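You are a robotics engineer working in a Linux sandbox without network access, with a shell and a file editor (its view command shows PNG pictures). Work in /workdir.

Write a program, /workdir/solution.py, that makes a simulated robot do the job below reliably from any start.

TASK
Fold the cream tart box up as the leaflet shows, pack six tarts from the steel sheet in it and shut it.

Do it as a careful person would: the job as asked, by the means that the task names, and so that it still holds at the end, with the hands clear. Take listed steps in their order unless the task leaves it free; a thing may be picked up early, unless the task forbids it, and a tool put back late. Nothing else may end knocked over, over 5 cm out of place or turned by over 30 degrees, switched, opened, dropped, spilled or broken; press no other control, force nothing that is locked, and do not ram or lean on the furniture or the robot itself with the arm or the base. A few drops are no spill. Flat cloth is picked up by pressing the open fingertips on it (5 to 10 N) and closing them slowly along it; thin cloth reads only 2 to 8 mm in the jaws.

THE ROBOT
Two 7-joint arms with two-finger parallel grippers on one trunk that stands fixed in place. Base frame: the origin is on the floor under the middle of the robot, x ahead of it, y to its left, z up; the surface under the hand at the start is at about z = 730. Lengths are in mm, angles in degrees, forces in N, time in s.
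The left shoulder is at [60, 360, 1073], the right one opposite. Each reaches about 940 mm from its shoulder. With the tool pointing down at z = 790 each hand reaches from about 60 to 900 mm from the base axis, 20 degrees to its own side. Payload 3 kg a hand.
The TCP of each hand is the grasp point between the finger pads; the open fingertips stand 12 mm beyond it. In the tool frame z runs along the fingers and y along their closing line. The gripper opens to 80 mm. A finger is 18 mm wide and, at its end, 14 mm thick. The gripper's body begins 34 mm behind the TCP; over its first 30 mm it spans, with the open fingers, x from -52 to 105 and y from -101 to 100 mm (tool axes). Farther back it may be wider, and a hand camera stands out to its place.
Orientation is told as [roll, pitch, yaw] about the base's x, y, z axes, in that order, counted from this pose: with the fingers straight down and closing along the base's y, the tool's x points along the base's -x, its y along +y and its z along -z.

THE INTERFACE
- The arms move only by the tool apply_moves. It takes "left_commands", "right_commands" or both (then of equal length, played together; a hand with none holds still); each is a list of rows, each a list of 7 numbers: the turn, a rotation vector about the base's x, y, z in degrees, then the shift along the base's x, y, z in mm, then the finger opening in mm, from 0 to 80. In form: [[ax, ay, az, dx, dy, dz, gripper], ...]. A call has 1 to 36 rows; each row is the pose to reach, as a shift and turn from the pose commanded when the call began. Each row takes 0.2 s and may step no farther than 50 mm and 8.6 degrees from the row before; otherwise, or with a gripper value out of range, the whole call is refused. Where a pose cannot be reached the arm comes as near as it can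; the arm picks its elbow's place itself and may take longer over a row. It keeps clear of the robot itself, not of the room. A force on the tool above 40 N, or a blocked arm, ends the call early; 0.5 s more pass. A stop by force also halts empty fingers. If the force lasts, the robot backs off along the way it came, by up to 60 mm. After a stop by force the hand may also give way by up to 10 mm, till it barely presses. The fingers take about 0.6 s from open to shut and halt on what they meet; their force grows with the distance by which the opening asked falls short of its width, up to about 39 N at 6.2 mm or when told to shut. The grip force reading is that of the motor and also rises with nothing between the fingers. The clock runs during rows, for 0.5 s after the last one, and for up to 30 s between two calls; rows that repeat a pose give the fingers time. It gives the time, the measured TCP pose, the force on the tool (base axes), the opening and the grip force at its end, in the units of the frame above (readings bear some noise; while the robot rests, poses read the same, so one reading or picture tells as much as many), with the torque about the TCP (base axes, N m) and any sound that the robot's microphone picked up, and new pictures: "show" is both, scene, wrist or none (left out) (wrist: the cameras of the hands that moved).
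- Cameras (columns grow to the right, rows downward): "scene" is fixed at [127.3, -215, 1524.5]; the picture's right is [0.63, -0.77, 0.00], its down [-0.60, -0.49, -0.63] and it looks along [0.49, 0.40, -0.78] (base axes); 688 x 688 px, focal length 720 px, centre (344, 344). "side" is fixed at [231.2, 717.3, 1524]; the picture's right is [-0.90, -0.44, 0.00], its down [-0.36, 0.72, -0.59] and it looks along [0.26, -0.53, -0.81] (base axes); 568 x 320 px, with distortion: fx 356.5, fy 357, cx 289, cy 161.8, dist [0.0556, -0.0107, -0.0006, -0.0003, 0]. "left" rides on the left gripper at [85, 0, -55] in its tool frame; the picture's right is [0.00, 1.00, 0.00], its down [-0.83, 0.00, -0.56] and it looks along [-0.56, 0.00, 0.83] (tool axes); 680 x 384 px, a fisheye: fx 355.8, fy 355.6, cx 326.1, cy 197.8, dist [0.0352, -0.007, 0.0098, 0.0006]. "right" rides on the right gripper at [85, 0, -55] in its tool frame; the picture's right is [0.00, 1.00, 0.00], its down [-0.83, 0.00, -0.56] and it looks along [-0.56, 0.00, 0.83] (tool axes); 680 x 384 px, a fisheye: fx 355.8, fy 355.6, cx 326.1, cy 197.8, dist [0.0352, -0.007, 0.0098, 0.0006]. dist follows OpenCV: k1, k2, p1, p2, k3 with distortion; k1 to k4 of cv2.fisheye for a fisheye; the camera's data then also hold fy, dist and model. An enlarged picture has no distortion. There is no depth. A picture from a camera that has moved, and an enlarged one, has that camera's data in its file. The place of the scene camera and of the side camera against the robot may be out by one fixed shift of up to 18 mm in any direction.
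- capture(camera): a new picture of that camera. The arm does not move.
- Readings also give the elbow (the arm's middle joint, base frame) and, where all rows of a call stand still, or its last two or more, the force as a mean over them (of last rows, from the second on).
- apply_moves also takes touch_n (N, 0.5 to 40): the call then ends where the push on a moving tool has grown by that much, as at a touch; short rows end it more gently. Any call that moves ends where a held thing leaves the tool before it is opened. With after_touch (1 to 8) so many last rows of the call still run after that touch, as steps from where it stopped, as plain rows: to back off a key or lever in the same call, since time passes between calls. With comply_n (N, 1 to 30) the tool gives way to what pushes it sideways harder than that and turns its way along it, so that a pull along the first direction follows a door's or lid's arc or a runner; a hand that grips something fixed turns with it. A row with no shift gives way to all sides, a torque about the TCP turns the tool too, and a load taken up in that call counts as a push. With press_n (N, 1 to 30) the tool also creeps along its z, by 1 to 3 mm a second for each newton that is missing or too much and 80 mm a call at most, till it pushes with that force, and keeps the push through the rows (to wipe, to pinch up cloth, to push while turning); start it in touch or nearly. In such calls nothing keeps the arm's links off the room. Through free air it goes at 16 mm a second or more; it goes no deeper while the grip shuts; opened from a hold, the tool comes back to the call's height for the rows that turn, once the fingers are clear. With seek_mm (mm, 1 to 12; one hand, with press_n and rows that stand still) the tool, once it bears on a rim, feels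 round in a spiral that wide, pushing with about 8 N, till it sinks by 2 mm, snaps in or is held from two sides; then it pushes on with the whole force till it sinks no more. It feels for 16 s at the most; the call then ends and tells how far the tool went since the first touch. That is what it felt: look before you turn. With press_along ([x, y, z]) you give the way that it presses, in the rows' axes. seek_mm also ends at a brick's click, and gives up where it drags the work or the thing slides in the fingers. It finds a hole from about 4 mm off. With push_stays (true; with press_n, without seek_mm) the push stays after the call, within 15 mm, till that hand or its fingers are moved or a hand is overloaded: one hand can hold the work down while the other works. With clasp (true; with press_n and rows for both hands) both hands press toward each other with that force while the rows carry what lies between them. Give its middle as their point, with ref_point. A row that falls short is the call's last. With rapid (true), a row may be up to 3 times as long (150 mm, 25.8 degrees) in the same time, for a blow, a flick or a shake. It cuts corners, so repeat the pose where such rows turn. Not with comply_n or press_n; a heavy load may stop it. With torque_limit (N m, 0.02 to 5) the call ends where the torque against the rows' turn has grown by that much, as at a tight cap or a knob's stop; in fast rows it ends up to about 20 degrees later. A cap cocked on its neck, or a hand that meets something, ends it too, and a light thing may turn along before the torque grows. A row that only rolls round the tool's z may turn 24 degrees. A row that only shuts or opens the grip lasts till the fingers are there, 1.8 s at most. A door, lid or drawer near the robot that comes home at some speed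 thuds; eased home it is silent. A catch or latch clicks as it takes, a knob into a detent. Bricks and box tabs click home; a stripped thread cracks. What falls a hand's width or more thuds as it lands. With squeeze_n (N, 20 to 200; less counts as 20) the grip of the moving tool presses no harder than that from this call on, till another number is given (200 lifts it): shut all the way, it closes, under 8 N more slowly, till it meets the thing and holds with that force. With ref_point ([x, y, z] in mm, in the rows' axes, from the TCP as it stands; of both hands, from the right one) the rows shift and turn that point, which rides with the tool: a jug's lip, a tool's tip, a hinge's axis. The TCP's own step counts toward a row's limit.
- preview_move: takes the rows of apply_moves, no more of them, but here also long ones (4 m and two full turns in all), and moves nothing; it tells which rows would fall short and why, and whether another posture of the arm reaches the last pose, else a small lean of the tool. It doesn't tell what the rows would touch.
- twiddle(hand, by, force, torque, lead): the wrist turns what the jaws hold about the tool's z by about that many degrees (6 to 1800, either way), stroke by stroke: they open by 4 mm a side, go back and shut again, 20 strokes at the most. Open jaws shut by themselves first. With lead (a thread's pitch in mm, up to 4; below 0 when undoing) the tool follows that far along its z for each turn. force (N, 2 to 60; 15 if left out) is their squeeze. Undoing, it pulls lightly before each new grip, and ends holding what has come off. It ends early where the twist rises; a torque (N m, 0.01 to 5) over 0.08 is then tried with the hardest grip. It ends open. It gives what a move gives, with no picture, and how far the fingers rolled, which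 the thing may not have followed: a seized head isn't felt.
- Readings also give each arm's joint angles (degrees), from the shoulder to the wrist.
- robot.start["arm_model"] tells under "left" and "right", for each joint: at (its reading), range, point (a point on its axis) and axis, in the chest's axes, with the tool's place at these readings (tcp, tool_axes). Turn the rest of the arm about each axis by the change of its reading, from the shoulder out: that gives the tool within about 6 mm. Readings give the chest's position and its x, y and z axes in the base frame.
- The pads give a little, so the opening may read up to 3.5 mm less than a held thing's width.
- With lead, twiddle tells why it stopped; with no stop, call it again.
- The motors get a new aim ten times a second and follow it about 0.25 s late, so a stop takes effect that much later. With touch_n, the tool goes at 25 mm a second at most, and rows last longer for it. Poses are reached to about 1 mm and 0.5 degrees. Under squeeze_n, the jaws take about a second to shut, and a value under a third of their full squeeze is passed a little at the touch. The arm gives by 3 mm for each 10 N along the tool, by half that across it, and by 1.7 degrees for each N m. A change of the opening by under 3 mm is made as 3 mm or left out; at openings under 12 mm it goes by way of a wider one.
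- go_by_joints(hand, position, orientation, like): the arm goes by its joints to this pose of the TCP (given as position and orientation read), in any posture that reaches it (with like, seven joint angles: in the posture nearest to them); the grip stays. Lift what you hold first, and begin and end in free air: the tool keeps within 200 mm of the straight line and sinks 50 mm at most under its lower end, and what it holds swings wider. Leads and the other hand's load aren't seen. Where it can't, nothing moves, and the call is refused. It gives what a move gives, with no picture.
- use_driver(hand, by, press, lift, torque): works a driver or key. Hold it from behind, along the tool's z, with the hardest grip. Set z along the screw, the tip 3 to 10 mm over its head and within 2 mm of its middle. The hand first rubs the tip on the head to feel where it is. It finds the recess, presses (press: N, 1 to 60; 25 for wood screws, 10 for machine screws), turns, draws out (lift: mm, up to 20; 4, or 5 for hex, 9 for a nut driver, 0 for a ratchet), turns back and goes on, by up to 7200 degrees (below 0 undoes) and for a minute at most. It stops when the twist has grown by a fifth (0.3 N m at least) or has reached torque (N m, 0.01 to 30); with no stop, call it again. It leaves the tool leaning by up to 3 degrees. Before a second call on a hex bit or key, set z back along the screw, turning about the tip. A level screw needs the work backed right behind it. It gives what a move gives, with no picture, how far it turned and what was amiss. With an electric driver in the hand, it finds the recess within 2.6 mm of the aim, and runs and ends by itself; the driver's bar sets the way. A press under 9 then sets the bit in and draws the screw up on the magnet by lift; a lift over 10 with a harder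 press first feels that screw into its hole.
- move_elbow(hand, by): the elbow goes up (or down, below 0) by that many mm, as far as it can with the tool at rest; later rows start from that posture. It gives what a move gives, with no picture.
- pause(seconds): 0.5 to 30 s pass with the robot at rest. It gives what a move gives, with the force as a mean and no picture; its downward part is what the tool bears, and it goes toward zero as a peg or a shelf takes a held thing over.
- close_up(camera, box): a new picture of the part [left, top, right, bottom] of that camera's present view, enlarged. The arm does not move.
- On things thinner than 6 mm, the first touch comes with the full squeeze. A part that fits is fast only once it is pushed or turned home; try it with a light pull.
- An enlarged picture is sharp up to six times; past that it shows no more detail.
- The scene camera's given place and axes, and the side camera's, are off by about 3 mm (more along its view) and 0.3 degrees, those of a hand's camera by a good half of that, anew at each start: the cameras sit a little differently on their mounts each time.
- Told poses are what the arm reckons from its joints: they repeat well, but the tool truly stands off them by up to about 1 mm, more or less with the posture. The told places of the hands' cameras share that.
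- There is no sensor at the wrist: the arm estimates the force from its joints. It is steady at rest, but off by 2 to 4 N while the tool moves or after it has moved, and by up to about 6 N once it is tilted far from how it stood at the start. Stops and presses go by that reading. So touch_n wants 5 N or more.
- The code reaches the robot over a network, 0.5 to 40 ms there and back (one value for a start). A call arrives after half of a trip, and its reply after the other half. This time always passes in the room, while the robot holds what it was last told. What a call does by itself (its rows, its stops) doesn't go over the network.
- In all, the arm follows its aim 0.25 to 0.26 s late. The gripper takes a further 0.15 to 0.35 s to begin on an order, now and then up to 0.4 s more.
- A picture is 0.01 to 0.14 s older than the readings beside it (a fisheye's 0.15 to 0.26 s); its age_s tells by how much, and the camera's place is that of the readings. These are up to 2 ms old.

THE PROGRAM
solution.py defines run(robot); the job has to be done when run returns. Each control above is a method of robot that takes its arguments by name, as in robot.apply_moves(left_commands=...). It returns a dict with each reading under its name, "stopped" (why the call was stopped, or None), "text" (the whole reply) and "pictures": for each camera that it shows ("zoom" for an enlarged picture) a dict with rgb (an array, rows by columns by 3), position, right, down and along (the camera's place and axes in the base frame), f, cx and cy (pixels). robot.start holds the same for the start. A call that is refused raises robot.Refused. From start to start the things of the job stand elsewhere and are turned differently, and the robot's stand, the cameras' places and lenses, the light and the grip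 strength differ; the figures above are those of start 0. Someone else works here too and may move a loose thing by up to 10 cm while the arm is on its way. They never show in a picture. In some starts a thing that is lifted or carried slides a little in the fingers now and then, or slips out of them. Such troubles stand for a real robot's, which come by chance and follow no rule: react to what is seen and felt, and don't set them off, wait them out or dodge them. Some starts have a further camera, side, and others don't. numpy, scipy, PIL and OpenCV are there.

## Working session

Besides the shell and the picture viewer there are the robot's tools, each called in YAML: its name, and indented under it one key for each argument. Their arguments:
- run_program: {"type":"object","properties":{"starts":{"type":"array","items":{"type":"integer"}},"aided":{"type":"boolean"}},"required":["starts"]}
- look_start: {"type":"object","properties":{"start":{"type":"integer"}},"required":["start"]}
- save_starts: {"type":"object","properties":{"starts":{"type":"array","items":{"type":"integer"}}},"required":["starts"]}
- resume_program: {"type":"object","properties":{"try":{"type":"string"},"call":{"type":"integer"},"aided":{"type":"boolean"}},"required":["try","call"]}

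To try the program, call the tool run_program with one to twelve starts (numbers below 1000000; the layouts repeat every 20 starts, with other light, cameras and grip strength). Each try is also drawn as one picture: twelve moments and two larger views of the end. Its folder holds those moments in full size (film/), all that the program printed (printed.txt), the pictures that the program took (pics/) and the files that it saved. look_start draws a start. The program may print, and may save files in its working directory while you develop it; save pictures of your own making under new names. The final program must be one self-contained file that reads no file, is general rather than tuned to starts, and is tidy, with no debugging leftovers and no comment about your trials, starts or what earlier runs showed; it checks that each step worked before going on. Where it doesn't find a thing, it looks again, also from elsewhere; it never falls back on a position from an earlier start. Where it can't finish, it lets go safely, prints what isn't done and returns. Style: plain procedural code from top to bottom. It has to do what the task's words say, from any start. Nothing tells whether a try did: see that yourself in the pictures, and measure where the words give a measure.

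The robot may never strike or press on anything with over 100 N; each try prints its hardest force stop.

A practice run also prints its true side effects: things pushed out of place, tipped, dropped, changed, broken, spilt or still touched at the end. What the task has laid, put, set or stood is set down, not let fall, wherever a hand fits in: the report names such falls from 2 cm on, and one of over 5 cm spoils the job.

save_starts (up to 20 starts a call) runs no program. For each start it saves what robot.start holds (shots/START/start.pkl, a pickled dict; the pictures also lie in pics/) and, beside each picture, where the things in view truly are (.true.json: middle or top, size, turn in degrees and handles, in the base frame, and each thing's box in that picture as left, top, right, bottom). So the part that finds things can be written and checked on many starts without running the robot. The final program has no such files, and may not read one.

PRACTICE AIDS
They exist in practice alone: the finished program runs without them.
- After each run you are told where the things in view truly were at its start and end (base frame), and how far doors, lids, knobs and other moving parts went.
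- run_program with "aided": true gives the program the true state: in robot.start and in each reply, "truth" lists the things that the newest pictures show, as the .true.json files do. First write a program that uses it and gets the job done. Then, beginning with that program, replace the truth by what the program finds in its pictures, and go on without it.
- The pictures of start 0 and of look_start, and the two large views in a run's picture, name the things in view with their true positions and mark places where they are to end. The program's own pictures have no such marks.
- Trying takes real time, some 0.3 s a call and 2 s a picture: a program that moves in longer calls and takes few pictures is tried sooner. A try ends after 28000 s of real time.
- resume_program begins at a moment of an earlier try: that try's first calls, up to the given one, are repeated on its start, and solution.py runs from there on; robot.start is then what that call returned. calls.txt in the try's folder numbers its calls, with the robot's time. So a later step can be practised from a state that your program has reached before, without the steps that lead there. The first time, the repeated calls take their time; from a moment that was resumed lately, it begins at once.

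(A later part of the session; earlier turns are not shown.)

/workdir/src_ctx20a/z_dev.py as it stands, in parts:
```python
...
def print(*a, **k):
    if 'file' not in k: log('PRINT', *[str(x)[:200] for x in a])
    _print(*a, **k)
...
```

run_program:
  starts: [1044,1046,1047,1049,1050,1051,1052,1054]

```text
start 1044: the program ran to its end; ended at 1078 s after 609 calls; force stops 1, the hardest at 40 N; side effects: none; picture: runs/150_start1044/film.png
truly, at the start (base frame, mm): cream tart box middle [412.0, 183.0, 731.0], turned 9.0 degrees; tart middle [608.0, -202.0, 744.0], turned -103.0 degrees; cream tart box inside top [412.0, 185.0, 733.0], turned 9.0 degrees; tart middle [482.0, -97.0, 744.0], turned 22.0 degrees; tart middle [554.0, -113.0, 744.0], turned -28.0 degrees; tart middle [625.0, -130.0, 744.0], turned -78.0 degrees; tart middle [466.0, -169.0, 744.0], turned -3.0 degrees; tart middle [537.0, -185.0, 744.0], turned -53.0 degrees; leaflet middle [738.0, 290.0, 863.0], turned -89.0 degrees; cream tart box right side middle [525.0, 200.0, 731.0], turned to 0.0 degrees (shut 90.0, open 0.0); basket middle [505.0, -375.0, 748.0], turned -90.0 degrees; steel sheet middle [545.0, -149.0, 734.0], turned 77.0 degrees; cream tart box right front ear middle [540.0, 99.0, 731.0], turned to -0.0 degrees (shut 90.0, open 0.0); cream tart box right back ear middle [510.0, 298.0, 731.0], turned to 0.0 degrees (shut 90.0, open 0.0); cream tart box front wall middle [427.0, 85.0, 731.0], turned to -0.0 degrees (shut 90.0, open 0.0); cream tart box wall top middle [431.0, 59.0, 731.0], turned to -0.0 degrees (shut 90.0, open 0.0)
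truly, at the end (base frame, mm): cream tart box middle [511.0, 189.0, 731.0], turned 14.0 degrees; tart middle [459.0, 204.0, 743.0], turned 20.0 degrees; cream tart box inside top [511.0, 190.0, 733.0], turned 14.0 degrees; tart middle [506.0, 215.0, 743.0], turned -31.0 degrees; tart middle [552.0, 226.0, 743.0], turned -80.0 degrees; tart middle [471.0, 157.0, 743.0], turned -5.0 degrees; tart middle [517.0, 167.0, 743.0], turned -54.0 degrees; tart middle [563.0, 178.0, 743.0], turned -104.0 degrees; cream tart box wall top middle [528.0, 117.0, 777.0], turned to 86.2 degrees (shut 90.0, open 0.0); cream tart box lid middle [510.0, 196.0, 776.0], turned to 93.5 degrees (shut 90.0, open 0.0); cream tart box lid flap middle [526.0, 125.0, 757.0], turned to 86.1 degrees (shut 90.0, open 0.0); cream tart box inner wall middle [528.0, 121.0, 755.0], turned to 92.9 degrees (shut 90.0, open 0.0); cream tart box front wall middle [529.0, 114.0, 754.0], turned to 89.4 degrees (shut 90.0, open 0.0); cream tart box left front ear middle [467.0, 103.0, 754.0], turned to 89.6 degrees (shut 90.0, open 0.0); cream tart box left lid wing middle [426.0, 173.0, 758.0], turned to 90.8 degrees (shut 90.0, open 0.0); cream tart box left side middle [422.0, 167.0, 754.0], turned to 90.1 degrees (shut 90.0, open 0.0)
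truly, parts that move: cream tart box right side turns from 90 (shut) to 0 (open) degrees: 0 at the start, 0 to 145 on the way, 89.5 at the end; cream tart box right front ear turns from 90 (shut) to 0 (open) degrees: -0 at the start, -25.1 to 147.5 on the way, 89.6 at the end; cream tart box right back ear turns from 90 (shut) to 0 (open) degrees: 0 at the start, -25.1 to 149 on the way, 89.4 at the end; cream tart box front wall turns from 90 (shut) to 0 (open) degrees: -0 at the start, -0.1 to 90.6 on the way, 89.4 at the end; cream tart box wall top turns from 90 (shut) to 0 (open) degrees: -0 at the start, -0 to 97.5 on the way, 86.2 at the end; cream tart box right lid wing turns from 90 (shut) to 0 (open) degrees: 0 at the start, 0 to 155.1 on the way, 92.5 at the end; cream tart box lid turns from 90 (shut) to 0 (open) degrees: -0 at the start, -0.1 to 93.5 on the way, 93.5 at the end; cream tart box lid flap turns from 90 (shut) to 0 (open) degrees: 0 at the start, 0 to 114.9 on the way, 86.1 at the end
Trouble: stopped in row 22 (right hand): the force on the tool passed its limit at 40 N (the readings are from after the stop); the commanded pose is now the measured one
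The box is folded, packed and shut.

start 1046: the program ran to its end; ended at 1111 s after 628 calls; force stops 1, the hardest at 40 N; side effects: none; picture: runs/150_start1046/film.png
truly, at the start (base frame, mm): cream tart box middle [495.0, 251.0, 731.0], turned 2.0 degrees; tart middle [569.0, -103.0, 744.0], turned -48.0 degrees; cream tart box inside top [495.0, 253.0, 733.0], turned 2.0 degrees; tart middle [506.0, -20.0, 744.0], turned 27.0 degrees; tart middle [579.0, -30.0, 744.0], turned -23.0 degrees; tart middle [651.0, -39.0, 744.0], turned -73.0 degrees; tart middle [496.0, -93.0, 744.0], turned 2.0 degrees; tart middle [641.0, -113.0, 744.0], turned -98.0 degrees; cream tart box right side middle [609.0, 255.0, 731.0], turned to 0.0 degrees (shut 90.0, open 0.0); cream tart box right back ear middle [605.0, 354.0, 731.0], turned to 0.0 degrees (shut 90.0, open 0.0); steel sheet middle [574.0, -66.0, 734.0], turned 82.0 degrees; cream tart box right front ear middle [612.0, 154.0, 731.0], turned to -0.0 degrees (shut 90.0, open 0.0); cream tart box back wall middle [491.0, 351.0, 731.0], turned to -0.0 degrees (shut 90.0, open 0.0); basket middle [555.0, -325.0, 748.0], turned -90.0 degrees; cream tart box front wall middle [498.0, 152.0, 731.0], turned to -0.0 degrees (shut 90.0, open 0.0); cream tart box wall top middle [499.0, 126.0, 731.0], turned to -0.0 degrees (shut 90.0, open 0.0)
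truly, at the end (base frame, mm): cream tart box middle [448.0, 208.0, 731.0], turned 3.0 degrees; tart middle [398.0, 234.0, 743.0], turned 29.0 degrees; cream tart box inside top [448.0, 210.0, 733.0], turned 3.0 degrees; tart middle [445.0, 236.0, 743.0], turned -21.0 degrees; tart middle [492.0, 237.0, 743.0], turned -70.0 degrees; tart middle [400.0, 185.0, 743.0], turned 5.0 degrees; tart middle [447.0, 187.0, 743.0], turned -45.0 degrees; cream tart box wall top middle [451.0, 135.0, 777.0], turned to 82.9 degrees (shut 90.0, open 0.0); cream tart box lid flap middle [451.0, 143.0, 758.0], turned to 86.7 degrees (shut 90.0, open 0.0); cream tart box back wall middle [444.0, 286.0, 754.0], turned to 87.2 degrees (shut 90.0, open 0.0); cream tart box front wall middle [451.0, 132.0, 754.0], turned to 89.4 degrees (shut 90.0, open 0.0); cream tart box inner wall middle [451.0, 139.0, 755.0], turned to 96.2 degrees (shut 90.0, open 0.0); cream tart box lid middle [447.0, 215.0, 776.0], turned to 92.8 degrees (shut 90.0, open 0.0); cream tart box right back ear middle [510.0, 285.0, 754.0], turned to 89.3 degrees (shut 90.0, open 0.0); cream tart box left front ear middle [388.0, 132.0, 754.0], turned to 89.6 degrees (shut 90.0, open 0.0); cream tart box right front ear middle [514.0, 138.0, 754.0], turned to 89.6 degrees (shut 90.0, open 0.0)
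truly, parts that move: cream tart box right side turns from 90 (shut) to 0 (open) degrees: 0 at the start, 0 to 145.8 on the way, 89.5 at the end; cream tart box right back ear turns from 90 (shut) to 0 (open) degrees: 0 at the start, -27.4 to 146.9 on the way, 89.3 at the end; cream tart box right front ear turns from 90 (shut) to 0 (open) degrees: -0 at the start, -27.5 to 151.4 on the way, 89.6 at the end; cream tart box back wall turns from 90 (shut) to 0 (open) degrees: -0 at the start, -0.2 to 90.6 on the way, 87.2 at the end; cream tart box front wall turns from 90 (shut) to 0 (open) degrees: -0 at the start, -0 to 90.6 on the way, 89.4 at the end; cream tart box wall top turns from 90 (shut) to 0 (open) degrees: -0 at the start, -0 to 92 on the way, 82.9 at the end; cream tart box lid turns from 90 (shut) to 0 (open) degrees: 0 at the start, -0.1 to 92.8 on the way, 92.8 at the end; cream tart box left lid wing turns from 90 (shut) to 0 (open) degrees: 0 at the start, -0.1 to 151.8 on the way, 90.5 at the end
Trouble: stopped in row 11 (left hand): the force on the tool passed its limit at 40 N (the readings are from after the stop); the commanded pose is now the measured one
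The box is folded, packed and shut.

start 1047: the program ran to its end; ended at 1032 s after 585 calls; force stops 0; side effects: none; picture: runs/150_start1047/film.png
truly, at the start (base frame, mm): cream tart box middle [440.0, 117.0, 731.0], turned 17.0 degrees; tart middle [381.0, -206.0, 744.0], turned 127.0 degrees; cream tart box inside top [439.0, 118.0, 733.0], turned 17.0 degrees; tart middle [508.0, -104.0, 744.0], turned -158.0 degrees; tart middle [366.0, -134.0, 744.0], turned 102.0 degrees; tart middle [452.0, -192.0, 744.0], turned 177.0 degrees; tart middle [437.0, -119.0, 744.0], turned 152.0 degrees; tart middle [524.0, -177.0, 744.0], turned -133.0 degrees; basket middle [505.0, -425.0, 748.0], turned -90.0 degrees; cream tart box right side middle [549.0, 150.0, 731.0], turned to 0.0 degrees (shut 90.0, open 0.0); cream tart box right front ear middle [578.0, 52.0, 731.0], turned to -0.0 degrees (shut 90.0, open 0.0); cream tart box right back ear middle [521.0, 244.0, 731.0], turned to 0.0 degrees (shut 90.0, open 0.0); steel sheet middle [445.0, -155.0, 734.0], turned -78.0 degrees; leaflet middle [828.0, 1.0, 863.0], turned -79.0 degrees; cream tart box front wall middle [468.0, 22.0, 731.0], turned to -0.0 degrees (shut 90.0, open 0.0); cream tart box wall top middle [476.0, -3.0, 731.0], turned to -0.0 degrees (shut 90.0, open 0.0)
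truly, at the end (base frame, mm): cream tart box middle [526.0, 192.0, 731.0], turned 20.0 degrees; tart middle [472.0, 203.0, 743.0], turned -160.0 degrees; cream tart box inside top [525.0, 194.0, 733.0], turned 20.0 degrees; tart middle [517.0, 218.0, 743.0], turned 149.0 degrees; tart middle [560.0, 234.0, 743.0], turned 98.0 degrees; tart middle [488.0, 157.0, 743.0], turned -136.0 degrees; tart middle [533.0, 172.0, 743.0], turned 175.0 degrees; tart middle [578.0, 188.0, 743.0], turned 124.0 degrees; cream tart box wall top middle [550.0, 123.0, 777.0], turned to 86.6 degrees (shut 90.0, open 0.0); cream tart box lid middle [523.0, 199.0, 775.0], turned to 94.3 degrees (shut 90.0, open 0.0); cream tart box left front ear middle [491.0, 102.0, 754.0], turned to 89.6 degrees (shut 90.0, open 0.0); cream tart box inner wall middle [549.0, 126.0, 755.0], turned to 92.4 degrees (shut 90.0, open 0.0); cream tart box lid flap middle [547.0, 131.0, 754.0], turned to 85.4 degrees (shut 90.0, open 0.0); cream tart box front wall middle [551.0, 120.0, 754.0], turned to 89.4 degrees (shut 90.0, open 0.0); cream tart box left lid wing middle [442.0, 167.0, 757.0], turned to 91.1 degrees (shut 90.0, open 0.0); cream tart box left side middle [439.0, 161.0, 754.0], turned to 90.0 degrees (shut 90.0, open 0.0)
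truly, parts that move: cream tart box right side turns from 90 (shut) to 0 (open) degrees: 0 at the start, 0 to 144.2 on the way, 89.5 at the end; cream tart box right front ear turns from 90 (shut) to 0 (open) degrees: -0 at the start, -23 to 152 on the way, 89.6 at the end; cream tart box right back ear turns from 90 (shut) to 0 (open) degrees: 0 at the start, -23 to 148 on the way, 89.4 at the end; cream tart box front wall turns from 90 (shut) to 0 (open) degrees: -0 at the start, -0 to 90.6 on the way, 89.4 at the end; cream tart box wall top turns from 90 (shut) to 0 (open) degrees: -0 at the start, -0 to 97.4 on the way, 86.6 at the end; cream tart box right lid wing turns from 90 (shut) to 0 (open) degrees: 0 at the start, 0 to 153.5 on the way, 91.6 at the end; cream tart box inner wall turns from 90 (shut) to 0 (open) degrees: 0 at the start, 0 to 109.1 on the way, 92.4 at the end; cream tart box lid flap turns from 90 (shut) to 0 (open) degrees: 0 at the start, 0 to 114.6 on the way, 85.4 at the end
The box is folded, packed and shut.

start 1049: the program ran to its end; ended at 1106 s after 622 calls; force stops 0; side effects: none; picture: runs/150_start1049/film.png
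truly, at the start (base frame, mm): cream tart box middle [487.0, 224.0, 731.0], turned 27.0 degrees; tart middle [436.0, -110.0, 744.0], turned -34.0 degrees; cream tart box inside top [486.0, 225.0, 733.0], turned 27.0 degrees; tart middle [363.0, -117.0, 744.0], turned 16.0 degrees; tart middle [508.0, -103.0, 744.0], turned -84.0 degrees; tart middle [356.0, -43.0, 744.0], turned 41.0 degrees; tart middle [429.0, -36.0, 744.0], turned -9.0 degrees; tart middle [501.0, -29.0, 744.0], turned -59.0 degrees; leaflet middle [766.0, 275.0, 863.0], turned -95.0 degrees; cream tart box right back ear middle [544.0, 363.0, 731.0], turned to 0.0 degrees (shut 90.0, open 0.0); cream tart box right side middle [589.0, 275.0, 731.0], turned to 0.0 degrees (shut 90.0, open 0.0); cream tart box right lid wing middle [491.0, 446.0, 731.0], turned to 0.0 degrees (shut 90.0, open 0.0); cream tart box back wall middle [442.0, 312.0, 731.0], turned to -0.0 degrees (shut 90.0, open 0.0); cream tart box right front ear middle [635.0, 184.0, 731.0], turned to -0.0 degrees (shut 90.0, open 0.0); cream tart box lid middle [400.0, 396.0, 731.0], turned to 0.0 degrees (shut 90.0, open 0.0); cream tart box front wall middle [532.0, 135.0, 731.0], turned to -0.0 degrees (shut 90.0, open 0.0)
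truly, at the end (base frame, mm): cream tart box middle [467.0, 231.0, 731.0], turned 16.0 degrees; tart middle [414.0, 245.0, 743.0], turned -58.0 degrees; cream tart box inside top [466.0, 232.0, 733.0], turned 16.0 degrees; tart middle [458.0, 258.0, 743.0], turned -9.0 degrees; tart middle [504.0, 271.0, 743.0], turned 41.0 degrees; tart middle [427.0, 198.0, 743.0], turned -83.0 degrees; tart middle [472.0, 211.0, 743.0], turned -33.0 degrees; tart middle [516.0, 225.0, 743.0], turned 17.0 degrees; cream tart box wall top middle [487.0, 160.0, 777.0], turned to 86.6 degrees (shut 90.0, open 0.0); cream tart box lid middle [465.0, 237.0, 776.0], turned to 93.0 degrees (shut 90.0, open 0.0); cream tart box lid flap middle [484.0, 168.0, 758.0], turned to 86.5 degrees (shut 90.0, open 0.0); cream tart box inner wall middle [486.0, 164.0, 755.0], turned to 92.5 degrees (shut 90.0, open 0.0); cream tart box left front ear middle [426.0, 143.0, 754.0], turned to 89.6 degrees (shut 90.0, open 0.0); cream tart box front wall middle [488.0, 157.0, 754.0], turned to 89.4 degrees (shut 90.0, open 0.0); cream tart box left lid wing middle [382.0, 211.0, 759.0], turned to 91.8 degrees (shut 90.0, open 0.0); cream tart box left side middle [378.0, 205.0, 754.0], turned to 89.7 degrees (shut 90.0, open 0.0)
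truly, parts that move: cream tart box right back ear turns from 90 (shut) to 0 (open) degrees: 0 at the start, -26.2 to 148.2 on the way, 89.3 at the end; cream tart box right side turns from 90 (shut) to 0 (open) degrees: 0 at the start, 0 to 145.4 on the way, 89.4 at the end; cream tart box right lid wing turns from 90 (shut) to 0 (open) degrees: 0 at the start, 0 to 154.4 on the way, 92.1 at the end; cream tart box back wall turns from 90 (shut) to 0 (open) degrees: -0 at the start, -0.5 to 90.6 on the way, 87.2 at the end; cream tart box right front ear turns from 90 (shut) to 0 (open) degrees: -0 at the start, -26.3 to 154 on the way, 89.6 at the end; cream tart box lid turns from 90 (shut) to 0 (open) degrees: 0 at the start, 0 to 93 on the way, 93 at the end; cream tart box front wall turns from 90 (shut) to 0 (open) degrees: -0 at the start, -0 to 90.6 on the way, 89.4 at the end; cream tart box lid flap turns from 90 (shut) to 0 (open) degrees: 0 at the start, 0 to 116.7 on the way, 86.5 at the end
The box is folded, packed and shut.

start 1050: the program ran to its end; ended at 1120 s after 649 calls; force stops 0; side effects: none; picture: runs/150_start1050/film.png
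truly, at the start (base frame, mm): cream tart box middle [468.0, 238.0, 731.0], turned 32.0 degrees; tart middle [479.0, -99.0, 744.0], turned -22.0 degrees; cream tart box inside top [467.0, 239.0, 733.0], turned 32.0 degrees; tart middle [525.0, -6.0, 744.0], turned -47.0 degrees; tart middle [410.0, -122.0, 744.0], turned 28.0 degrees; tart middle [456.0, -29.0, 744.0], turned 3.0 degrees; tart middle [387.0, -52.0, 744.0], turned 53.0 degrees; tart middle [548.0, -76.0, 744.0], turned -72.0 degrees; cream tart box right side middle [564.0, 299.0, 731.0], turned to 0.0 degrees (shut 90.0, open 0.0); leaflet middle [756.0, 143.0, 863.0], turned -80.0 degrees; cream tart box right front ear middle [619.0, 212.0, 731.0], turned to -0.0 degrees (shut 90.0, open 0.0); cream tart box right back ear middle [512.0, 382.0, 731.0], turned to 0.0 degrees (shut 90.0, open 0.0); cream tart box front wall middle [521.0, 154.0, 731.0], turned to -0.0 degrees (shut 90.0, open 0.0); cream tart box wall top middle [535.0, 132.0, 731.0], turned to -0.0 degrees (shut 90.0, open 0.0); cream tart box inner wall middle [548.0, 110.0, 731.0], turned to 0.0 degrees (shut 90.0, open 0.0); cream tart box back wall middle [415.0, 322.0, 731.0], turned to -0.0 degrees (shut 90.0, open 0.0)
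truly, at the end (base frame, mm): cream tart box middle [447.0, 244.0, 731.0], turned 15.0 degrees; tart middle [394.0, 259.0, 743.0], turned -47.0 degrees; cream tart box inside top [447.0, 245.0, 733.0], turned 15.0 degrees; tart middle [439.0, 270.0, 743.0], turned 3.0 degrees; tart middle [486.0, 283.0, 743.0], turned 52.0 degrees; tart middle [406.0, 211.0, 743.0], turned -71.0 degrees; tart middle [452.0, 223.0, 743.0], turned -22.0 degrees; tart middle [498.0, 234.0, 743.0], turned 29.0 degrees; cream tart box wall top middle [466.0, 173.0, 777.0], turned to 85.6 degrees (shut 90.0, open 0.0); cream tart box lid middle [446.0, 249.0, 773.0], turned to 94.0 degrees (shut 90.0, open 0.0); cream tart box inner wall middle [465.0, 176.0, 755.0], turned to 93.5 degrees (shut 90.0, open 0.0); cream tart box left front ear middle [405.0, 156.0, 754.0], turned to 89.6 degrees (shut 90.0, open 0.0); cream tart box front wall middle [467.0, 169.0, 754.0], turned to 89.4 degrees (shut 90.0, open 0.0); cream tart box lid flap middle [464.0, 180.0, 752.0], turned to 85.9 degrees (shut 90.0, open 0.0); cream tart box left lid wing middle [362.0, 225.0, 756.0], turned to 90.2 degrees (shut 90.0, open 0.0); cream tart box left side middle [359.0, 220.0, 754.0], turned to 89.8 degrees (shut 90.0, open 0.0)
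truly, parts that move: cream tart box right side turns from 90 (shut) to 0 (open) degrees: 0 at the start, 0 to 146.5 on the way, 89.5 at the end; cream tart box right front ear turns from 90 (shut) to 0 (open) degrees: -0 at the start, -27.9 to 149.5 on the way, 89.6 at the end; cream tart box right back ear turns from 90 (shut) to 0 (open) degrees: 0 at the start, -27.9 to 146.3 on the way, 89.5 at the end; cream tart box front wall turns from 90 (shut) to 0 (open) degrees: -0 at the start, -0 to 90.6 on the way, 89.4 at the end; cream tart box wall top turns from 90 (shut) to 0 (open) degrees: -0 at the start, -0 to 97.4 on the way, 85.6 at the end; cream tart box inner wall turns from 90 (shut) to 0 (open) degrees: 0 at the start, 0 to 109.8 on the way, 93.5 at the end; cream tart box back wall turns from 90 (shut) to 0 (open) degrees: -0 at the start, -0.3 to 90.6 on the way, 88.7 at the end; cream tart box right lid wing turns from 90 (shut) to 0 (open) degrees: 0 at the start, 0 to 153.6 on the way, 91.5 at the end
The box is folded, packed and shut.

start 1051: the program ran to its end; ended at 940 s after 532 calls; force stops 0; side effects: none; picture: runs/150_start1051/film.png
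truly, at the start (base frame, mm): cream tart box middle [600.0, 180.0, 731.0], turned 7.0 degrees; tart middle [490.0, -142.0, 744.0], turned 117.0 degrees; cream tart box inside top [600.0, 181.0, 733.0], turned 7.0 degrees; tart middle [632.0, -62.0, 744.0], turned -168.0 degrees; tart middle [487.0, -68.0, 744.0], turned 92.0 degrees; tart middle [559.0, -65.0, 744.0], turned 142.0 degrees; tart middle [563.0, -139.0, 744.0], turned 167.0 degrees; tart middle [636.0, -136.0, 744.0], turned -143.0 degrees; basket middle [555.0, -375.0, 748.0], turned -90.0 degrees; leaflet middle [868.0, 148.0, 863.0], turned -79.0 degrees; cream tart box right side middle [714.0, 194.0, 731.0], turned to 0.0 degrees (shut 90.0, open 0.0); cream tart box right front ear middle [727.0, 93.0, 731.0], turned to -0.0 degrees (shut 90.0, open 0.0); cream tart box front wall middle [613.0, 81.0, 731.0], turned to -0.0 degrees (shut 90.0, open 0.0); cream tart box right back ear middle [701.0, 292.0, 731.0], turned to 0.0 degrees (shut 90.0, open 0.0); cream tart box back wall middle [588.0, 278.0, 731.0], turned to -0.0 degrees (shut 90.0, open 0.0); cream tart box wall top middle [616.0, 56.0, 731.0], turned to -0.0 degrees (shut 90.0, open 0.0)
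truly, at the end (base frame, mm): cream tart box middle [575.0, 161.0, 731.0], turned 20.0 degrees; tart middle [522.0, 172.0, 743.0], turned -170.0 degrees; cream tart box inside top [575.0, 163.0, 733.0], turned 20.0 degrees; tart middle [565.0, 188.0, 743.0], turned 140.0 degrees; tart middle [609.0, 205.0, 743.0], turned 91.0 degrees; tart middle [538.0, 125.0, 743.0], turned -145.0 degrees; tart middle [583.0, 141.0, 743.0], turned 165.0 degrees; tart middle [626.0, 159.0, 743.0], turned 115.0 degrees; cream tart box wall top middle [601.0, 92.0, 777.0], turned to 86.8 degrees (shut 90.0, open 0.0); cream tart box lid middle [573.0, 168.0, 776.0], turned to 92.9 degrees (shut 90.0, open 0.0); cream tart box lid flap middle [598.0, 100.0, 758.0], turned to 86.6 degrees (shut 90.0, open 0.0); cream tart box left front ear middle [541.0, 71.0, 754.0], turned to 89.6 degrees (shut 90.0, open 0.0); cream tart box inner wall middle [599.0, 96.0, 755.0], turned to 92.2 degrees (shut 90.0, open 0.0); cream tart box front wall middle [602.0, 89.0, 754.0], turned to 89.3 degrees (shut 90.0, open 0.0); cream tart box left lid wing middle [493.0, 136.0, 759.0], turned to 92.1 degrees (shut 90.0, open 0.0); cream tart box left side middle [489.0, 130.0, 754.0], turned to 89.7 degrees (shut 90.0, open 0.0)
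truly, parts that move: cream tart box right side turns from 90 (shut) to 0 (open) degrees: 0 at the start, 0 to 146 on the way, 89.4 at the end; cream tart box right front ear turns from 90 (shut) to 0 (open) degrees: -0 at the start, -27.8 to 153.9 on the way, 89.6 at the end; cream tart box front wall turns from 90 (shut) to 0 (open) degrees: -0 at the start, -0 to 90.6 on the way, 89.3 at the end; cream tart box right back ear turns from 90 (shut) to 0 (open) degrees: 0 at the start, -27.8 to 143.7 on the way, 89.3 at the end; cream tart box back wall turns from 90 (shut) to 0 (open) degrees: -0 at the start, -0.1 to 90.6 on the way, 87.2 at the end; cream tart box wall top turns from 90 (shut) to 0 (open) degrees: -0 at the start, -0 to 97.5 on the way, 86.8 at the end; cream tart box left lid wing turns from 90 (shut) to 0 (open) degrees: 0 at the start, -0.1 to 154.5 on the way, 92.1 at the end; cream tart box lid flap turns from 90 (shut) to 0 (open) degrees: 0 at the start, 0 to 118.4 on the way, 86.6 at the end
The box is folded, packed and shut.

start 1052: the program ran to its end; ended at 1090 s after 607 calls; force stops 0; side effects: none; picture: runs/150_start1052/film.png
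truly, at the start (base frame, mm): cream tart box middle [513.0, 264.0, 731.0], turned -26.0 degrees; tart middle [373.0, -170.0, 744.0], turned -158.0 degrees; cream tart box inside top [514.0, 265.0, 733.0], turned -26.0 degrees; tart middle [299.0, -166.0, 744.0], turned 177.0 degrees; tart middle [377.0, -97.0, 744.0], turned -108.0 degrees; tart middle [381.0, -24.0, 744.0], turned -58.0 degrees; tart middle [307.0, -20.0, 744.0], turned -83.0 degrees; tart middle [303.0, -93.0, 744.0], turned -133.0 degrees; cream tart box front wall middle [469.0, 174.0, 731.0], turned to -0.0 degrees (shut 90.0, open 0.0); cream tart box right side middle [616.0, 214.0, 731.0], turned to 0.0 degrees (shut 90.0, open 0.0); cream tart box back wall middle [556.0, 353.0, 731.0], turned to -0.0 degrees (shut 90.0, open 0.0); cream tart box wall top middle [458.0, 151.0, 731.0], turned to -0.0 degrees (shut 90.0, open 0.0); cream tart box left side middle [410.0, 314.0, 731.0], turned to 0.0 degrees (shut 90.0, open 0.0); cream tart box right front ear middle [571.0, 122.0, 731.0], turned to -0.0 degrees (shut 90.0, open 0.0); cream tart box right back ear middle [658.0, 303.0, 731.0], turned to 0.0 degrees (shut 90.0, open 0.0); cream tart box inner wall middle [447.0, 128.0, 731.0], turned to 0.0 degrees (shut 90.0, open 0.0)
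truly, at the end (base frame, mm): cream tart box middle [523.0, 194.0, 731.0], turned 19.0 degrees; tart middle [470.0, 204.0, 743.0], turned -87.0 degrees; cream tart box inside top [522.0, 196.0, 733.0], turned 19.0 degrees; tart middle [558.0, 235.0, 743.0], turned -128.0 degrees; tart middle [486.0, 157.0, 743.0], turned -111.0 degrees; tart middle [530.0, 172.0, 743.0], turned 173.0 degrees; tart middle [574.0, 188.0, 743.0], turned -162.0 degrees; cream tart box wall top middle [547.0, 125.0, 777.0], turned to 84.4 degrees (shut 90.0, open 0.0); cream tart box lid middle [521.0, 201.0, 777.0], turned to 92.3 degrees (shut 90.0, open 0.0); cream tart box lid flap middle [545.0, 133.0, 760.0], turned to 87.1 degrees (shut 90.0, open 0.0); cream tart box inner wall middle [546.0, 129.0, 755.0], turned to 94.7 degrees (shut 90.0, open 0.0); cream tart box front wall middle [548.0, 122.0, 754.0], turned to 89.4 degrees (shut 90.0, open 0.0); cream tart box left lid wing middle [440.0, 170.0, 760.0], turned to 91.7 degrees (shut 90.0, open 0.0); cream tart box left side middle [437.0, 164.0, 754.0], turned to 90.1 degrees (shut 90.0, open 0.0); cream tart box right front ear middle [607.0, 146.0, 754.0], turned to 89.6 degrees (shut 90.0, open 0.0); cream tart box right back ear middle [561.0, 286.0, 754.0], turned to 89.3 degrees (shut 90.0, open 0.0)
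truly, parts that move: cream tart box front wall turns from 90 (shut) to 0 (open) degrees: -0 at the start, -0 to 90.6 on the way, 89.4 at the end; cream tart box right side turns from 90 (shut) to 0 (open) degrees: 0 at the start, 0 to 145.9 on the way, 89.4 at the end; cream tart box back wall turns from 90 (shut) to 0 (open) degrees: -0 at the start, -0.2 to 90.6 on the way, 87.1 at the end; cream tart box wall top turns from 90 (shut) to 0 (open) degrees: -0 at the start, -0.1 to 97.4 on the way, 84.4 at the end; cream tart box left side turns from 90 (shut) to 0 (open) degrees: 0 at the start, -0.1 to 144.8 on the way, 90.1 at the end; cream tart box right front ear turns from 90 (shut) to 0 (open) degrees: -0 at the start, -27.7 to 142.9 on the way, 89.6 at the end; cream tart box right back ear turns from 90 (shut) to 0 (open) degrees: 0 at the start, -27.6 to 147.4 on the way, 89.3 at the end; cream tart box inner wall turns from 90 (shut) to 0 (open) degrees: 0 at the start, 0 to 107.7 on the way, 94.7 at the end
The box is folded, packed and shut.

start 1054: the program ran to its end; ended at 1214 s after 661 calls; force stops 0; side effects: none; picture: runs/150_start1054/film.png
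truly, at the start (base frame, mm): cream tart box middle [545.0, 260.0, 731.0], turned -30.0 degrees; tart middle [717.0, -32.0, 744.0], turned 174.0 degrees; cream tart box inside top [546.0, 262.0, 733.0], turned -30.0 degrees; tart middle [646.0, -12.0, 744.0], turned 124.0 degrees; tart middle [626.0, -83.0, 744.0], turned 149.0 degrees; tart middle [696.0, -103.0, 744.0], turned -161.0 degrees; tart middle [576.0, 8.0, 744.0], turned 74.0 degrees; tart middle [556.0, -63.0, 744.0], turned 99.0 degrees; cream tart box left side middle [446.0, 317.0, 731.0], turned to 0.0 degrees (shut 90.0, open 0.0); cream tart box left back ear middle [496.0, 402.0, 731.0], turned to 0.0 degrees (shut 90.0, open 0.0); cream tart box left front ear middle [396.0, 229.0, 731.0], turned to -0.0 degrees (shut 90.0, open 0.0); cream tart box back wall middle [595.0, 346.0, 731.0], turned to -0.0 degrees (shut 90.0, open 0.0); cream tart box front wall middle [496.0, 174.0, 731.0], turned to -0.0 degrees (shut 90.0, open 0.0); steel sheet middle [636.0, -47.0, 734.0], turned -106.0 degrees; cream tart box wall top middle [483.0, 152.0, 731.0], turned to -0.0 degrees (shut 90.0, open 0.0); cream tart box inner wall middle [470.0, 130.0, 731.0], turned to 0.0 degrees (shut 90.0, open 0.0)
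truly, at the end (base frame, mm): cream tart box middle [500.0, 193.0, 731.0], turned 0.0 degrees; tart middle [451.0, 220.0, 743.0], turned 75.0 degrees; cream tart box inside top [500.0, 195.0, 733.0], turned 0.0 degrees; tart middle [500.0, 221.0, 743.0], turned 124.0 degrees; tart middle [453.0, 171.0, 743.0], turned 99.0 degrees; cream tart box wall top middle [500.0, 119.0, 777.0], turned to 86.4 degrees (shut 90.0, open 0.0); cream tart box back wall middle [499.0, 271.0, 754.0], turned to 87.4 degrees (shut 90.0, open 0.0); cream tart box front wall middle [500.0, 116.0, 754.0], turned to 89.4 degrees (shut 90.0, open 0.0); cream tart box inner wall middle [500.0, 123.0, 755.0], turned to 92.7 degrees (shut 90.0, open 0.0); cream tart box lid flap middle [500.0, 128.0, 752.0], turned to 84.5 degrees (shut 90.0, open 0.0); cream tart box lid middle [500.0, 200.0, 773.0], turned to 95.1 degrees (shut 90.0, open 0.0); cream tart box left front ear middle [437.0, 119.0, 754.0], turned to 89.6 degrees (shut 90.0, open 0.0); cream tart box right front ear middle [563.0, 120.0, 754.0], turned to 89.6 degrees (shut 90.0, open 0.0); cream tart box right back ear middle [566.0, 267.0, 754.0], turned to 89.4 degrees (shut 90.0, open 0.0); cream tart box left back ear middle [433.0, 266.0, 754.0], turned to 89.4 degrees (shut 90.0, open 0.0); cream tart box right lid wing middle [586.0, 198.0, 756.0], turned to 91.4 degrees (shut 90.0, open 0.0)
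truly, parts that move: cream tart box left side turns from 90 (shut) to 0 (open) degrees: 0 at the start, -0.1 to 146.4 on the way, 89.9 at the end; cream tart box left back ear turns from 90 (shut) to 0 (open) degrees: 0 at the start, -27.9 to 148.4 on the way, 89.4 at the end; cream tart box left front ear turns from 90 (shut) to 0 (open) degrees: -0 at the start, -27.9 to 143.8 on the way, 89.6 at the end; cream tart box back wall turns from 90 (shut) to 0 (open) degrees: -0 at the start, -0.4 to 90.6 on the way, 87.4 at the end; cream tart box front wall turns from 90 (shut) to 0 (open) degrees: -0 at the start, -0 to 90.6 on the way, 89.4 at the end; cream tart box wall top turns from 90 (shut) to 0 (open) degrees: -0 at the start, -0.1 to 97.4 on the way, 86.4 at the end; cream tart box inner wall turns from 90 (shut) to 0 (open) degrees: 0 at the start, 0 to 108.7 on the way, 92.7 at the end; cream tart box left lid wing turns from 90 (shut) to 0 (open) degrees: 0 at the start, -0.1 to 153.6 on the way, 91.5 at the end
The box is folded, packed and shut.
```

```bash
cd /workdir && python3 - <<'E'
import glob,os,cv2,numpy as np
T=[]
for d in sorted(glob.glob('runs/150_start*'))+['runs/149_start1059']:
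    fs=sorted(glob.glob(d+'/pics/*_right.png'),key=lambda f:int(os.path.basename(f).split('_')[0]))
    def pastry(f):
        im=cv2.imread(f).astype(int); return ((im[...,2]-im[...,0]>80)&(im[...,2]>130))[20:300,150:550].sum()
    last=[f for f in fs[-9:]]
    best=max(last,key=pastry)
    for f in (best,fs[-1]):
        im=cv2.resize(cv2.imread(f)[:,84:596],(266,200),interpolation=cv2.INTER_AREA)
        cv2.putText(im,d.split('start')[1]+' '+os.path.basename(f),(4,14),0,0.45,(0,255,255),1); T.append(im)
cv2.imwrite('/tmp/sheet_c.png',np.vstack([np.hstack(T[i:i+6]) for i in range(0,18,6)]))
E
grep -n "TIP_BACK" solution.py; for s in 150_start1044 150_start1046 149_start1045; do echo $s; grep -n -i "stop" runs/$s/calls.txt | head -3; done
```

```text
28:TIP_BACK = (9, 0, 12)
150_start1044
150_start1046
149_start1045
```

View /tmp/sheet_c.png

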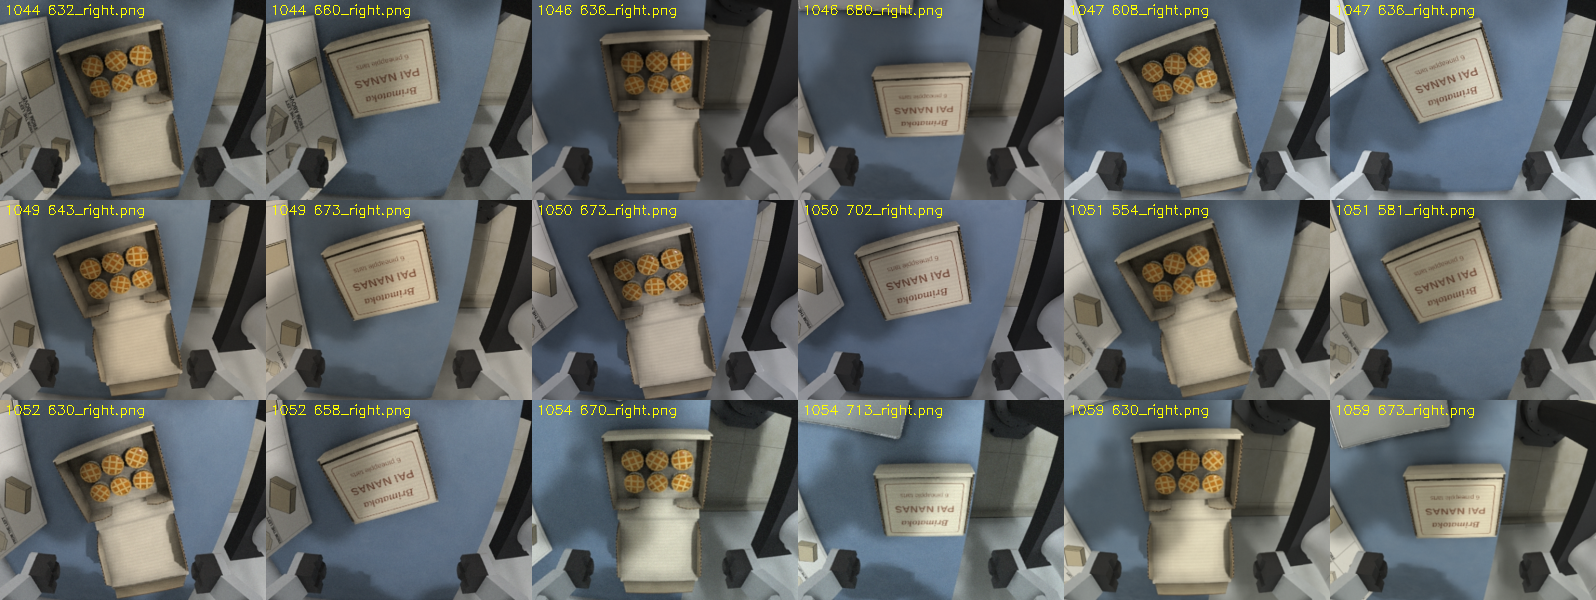

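```bash
cd /workdir && cmp solution.py old/solution_run149.py && echo "identical to the tested file" && python3 -m py_compile solution.py && python3 - <<'E'
import glob
for d in sorted(glob.glob('runs/149_*')+glob.glob('runs/150_*')):
    L=[l.split() for l in open(d+'/calls.txt') if l.split() and l.split()[0].isdigit()]
    p=[round(float(b[1])-float(a[1])) for a,b in zip(L,L[1:]) if b[3]=='pause']
    print(d[5:],'hoists',sum(x in (6,7) for x in p),p)
E
```

```text
identical to the tested file
149_start1035 hoists 0 [20, 21, 20, 8, 8, 8, 8, 12, 12, 13, 9, 2, 2, 2, 2, 2, 2, 10]
149_start1036 hoists 0 [20, 20, 20, 8, 8, 8, 8, 12, 12, 12, 8, 2, 2, 2, 2, 2, 2, 10]
149_start1037 hoists 0 [21, 20, 8, 8, 9, 8, 12, 13, 12, 8, 2, 2, 2, 2, 2, 2, 10]
149_start1038 hoists 0 [20, 21, 9, 8, 8, 9, 12, 12, 12, 8, 2, 2, 2, 2, 2, 2, 11]
149_start1040 hoists 0 [20, 20, 20, 8, 8, 8, 8, 12, 12, 12, 8, 2, 2, 2, 2, 2, 2, 10]
149_start1041 hoists 0 [20, 20, 8, 8, 8, 8, 12, 12, 12, 9, 2, 2, 2, 2, 2, 2, 10]
149_start1042 hoists 0 [20, 20, 8, 9, 8, 8, 12, 13, 13, 9, 2, 2, 2, 2, 2, 2, 10]
149_start1043 hoists 0 [20, 20, 8, 8, 8, 8, 12, 12, 12, 12, 8, 2, 2, 2, 2, 2, 2, 10]
149_start1045 hoists 0 [20, 20, 20, 9, 8, 8, 8, 12, 12, 12, 12, 9, 2, 2, 2, 2, 2, 2, 11]
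149_start1048 hoists 0 [20, 20, 20, 8, 8, 8, 8, 12, 12, 13, 12, 8, 2, 2, 2, 2, 2, 2, 10]
149_start1053 hoists 0 [20, 20, 9, 8, 8, 9, 13, 12, 12, 8, 2, 2, 2, 2, 2, 2, 10]
149_start1059 hoists 0 [21, 20, 8, 8, 8, 8, 12, 12, 12, 8, 2, 2, 2, 2, 2, 2, 10]
150_start1044 hoists 0 [20, 20, 21, 8, 8, 9, 9, 13, 12, 12, 8, 2, 2, 2, 2, 2, 2, 10]
150_start1046 hoists 0 [20, 20, 20, 9, 8, 8, 8, 12, 12, 13, 8, 2, 2, 2, 2, 2, 2, 10]
150_start1047 hoists 0 [20, 20, 20, 8, 8, 8, 8, 12, 12, 12, 8, 2, 2, 2, 2, 2, 2, 10]
150_start1049 hoists 0 [20, 21, 21, 8, 8, 8, 9, 12, 13, 12, 12, 9, 2, 2, 2, 2, 2, 2, 10]
150_start1050 hoists 0 [20, 20, 8, 9, 9, 8, 12, 12, 13, 8, 2, 2, 2, 2, 2, 2, 10]
150_start1051 hoists 0 [20, 21, 8, 9, 8, 8, 13, 12, 12, 8, 2, 2, 2, 2, 2, 2, 10]
150_start1052 hoists 0 [20, 20, 21, 8, 8, 8, 8, 12, 12, 12, 8, 2, 2, 2, 2, 2, 2, 10]
150_start1054 hoists 0 [20, 20, 20, 20, 20, 8, 8, 8, 8, 12, 13, 12, 8, 2, 2, 2, 2, 2, 2, 10]
```

```bash
cd /workdir && cmp solution.py old/solution_run149.py && echo "identical to the tested build" && python3 -c "import ast;ast.parse(open('solution.py').read());print('parses')" && wc -l solution.py && grep -nE "open\(|pickle|truth|np\.load|imwrite|\.save\(" solution.py | head
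```

```text
identical to the tested build
parses
1814 solution.py
```

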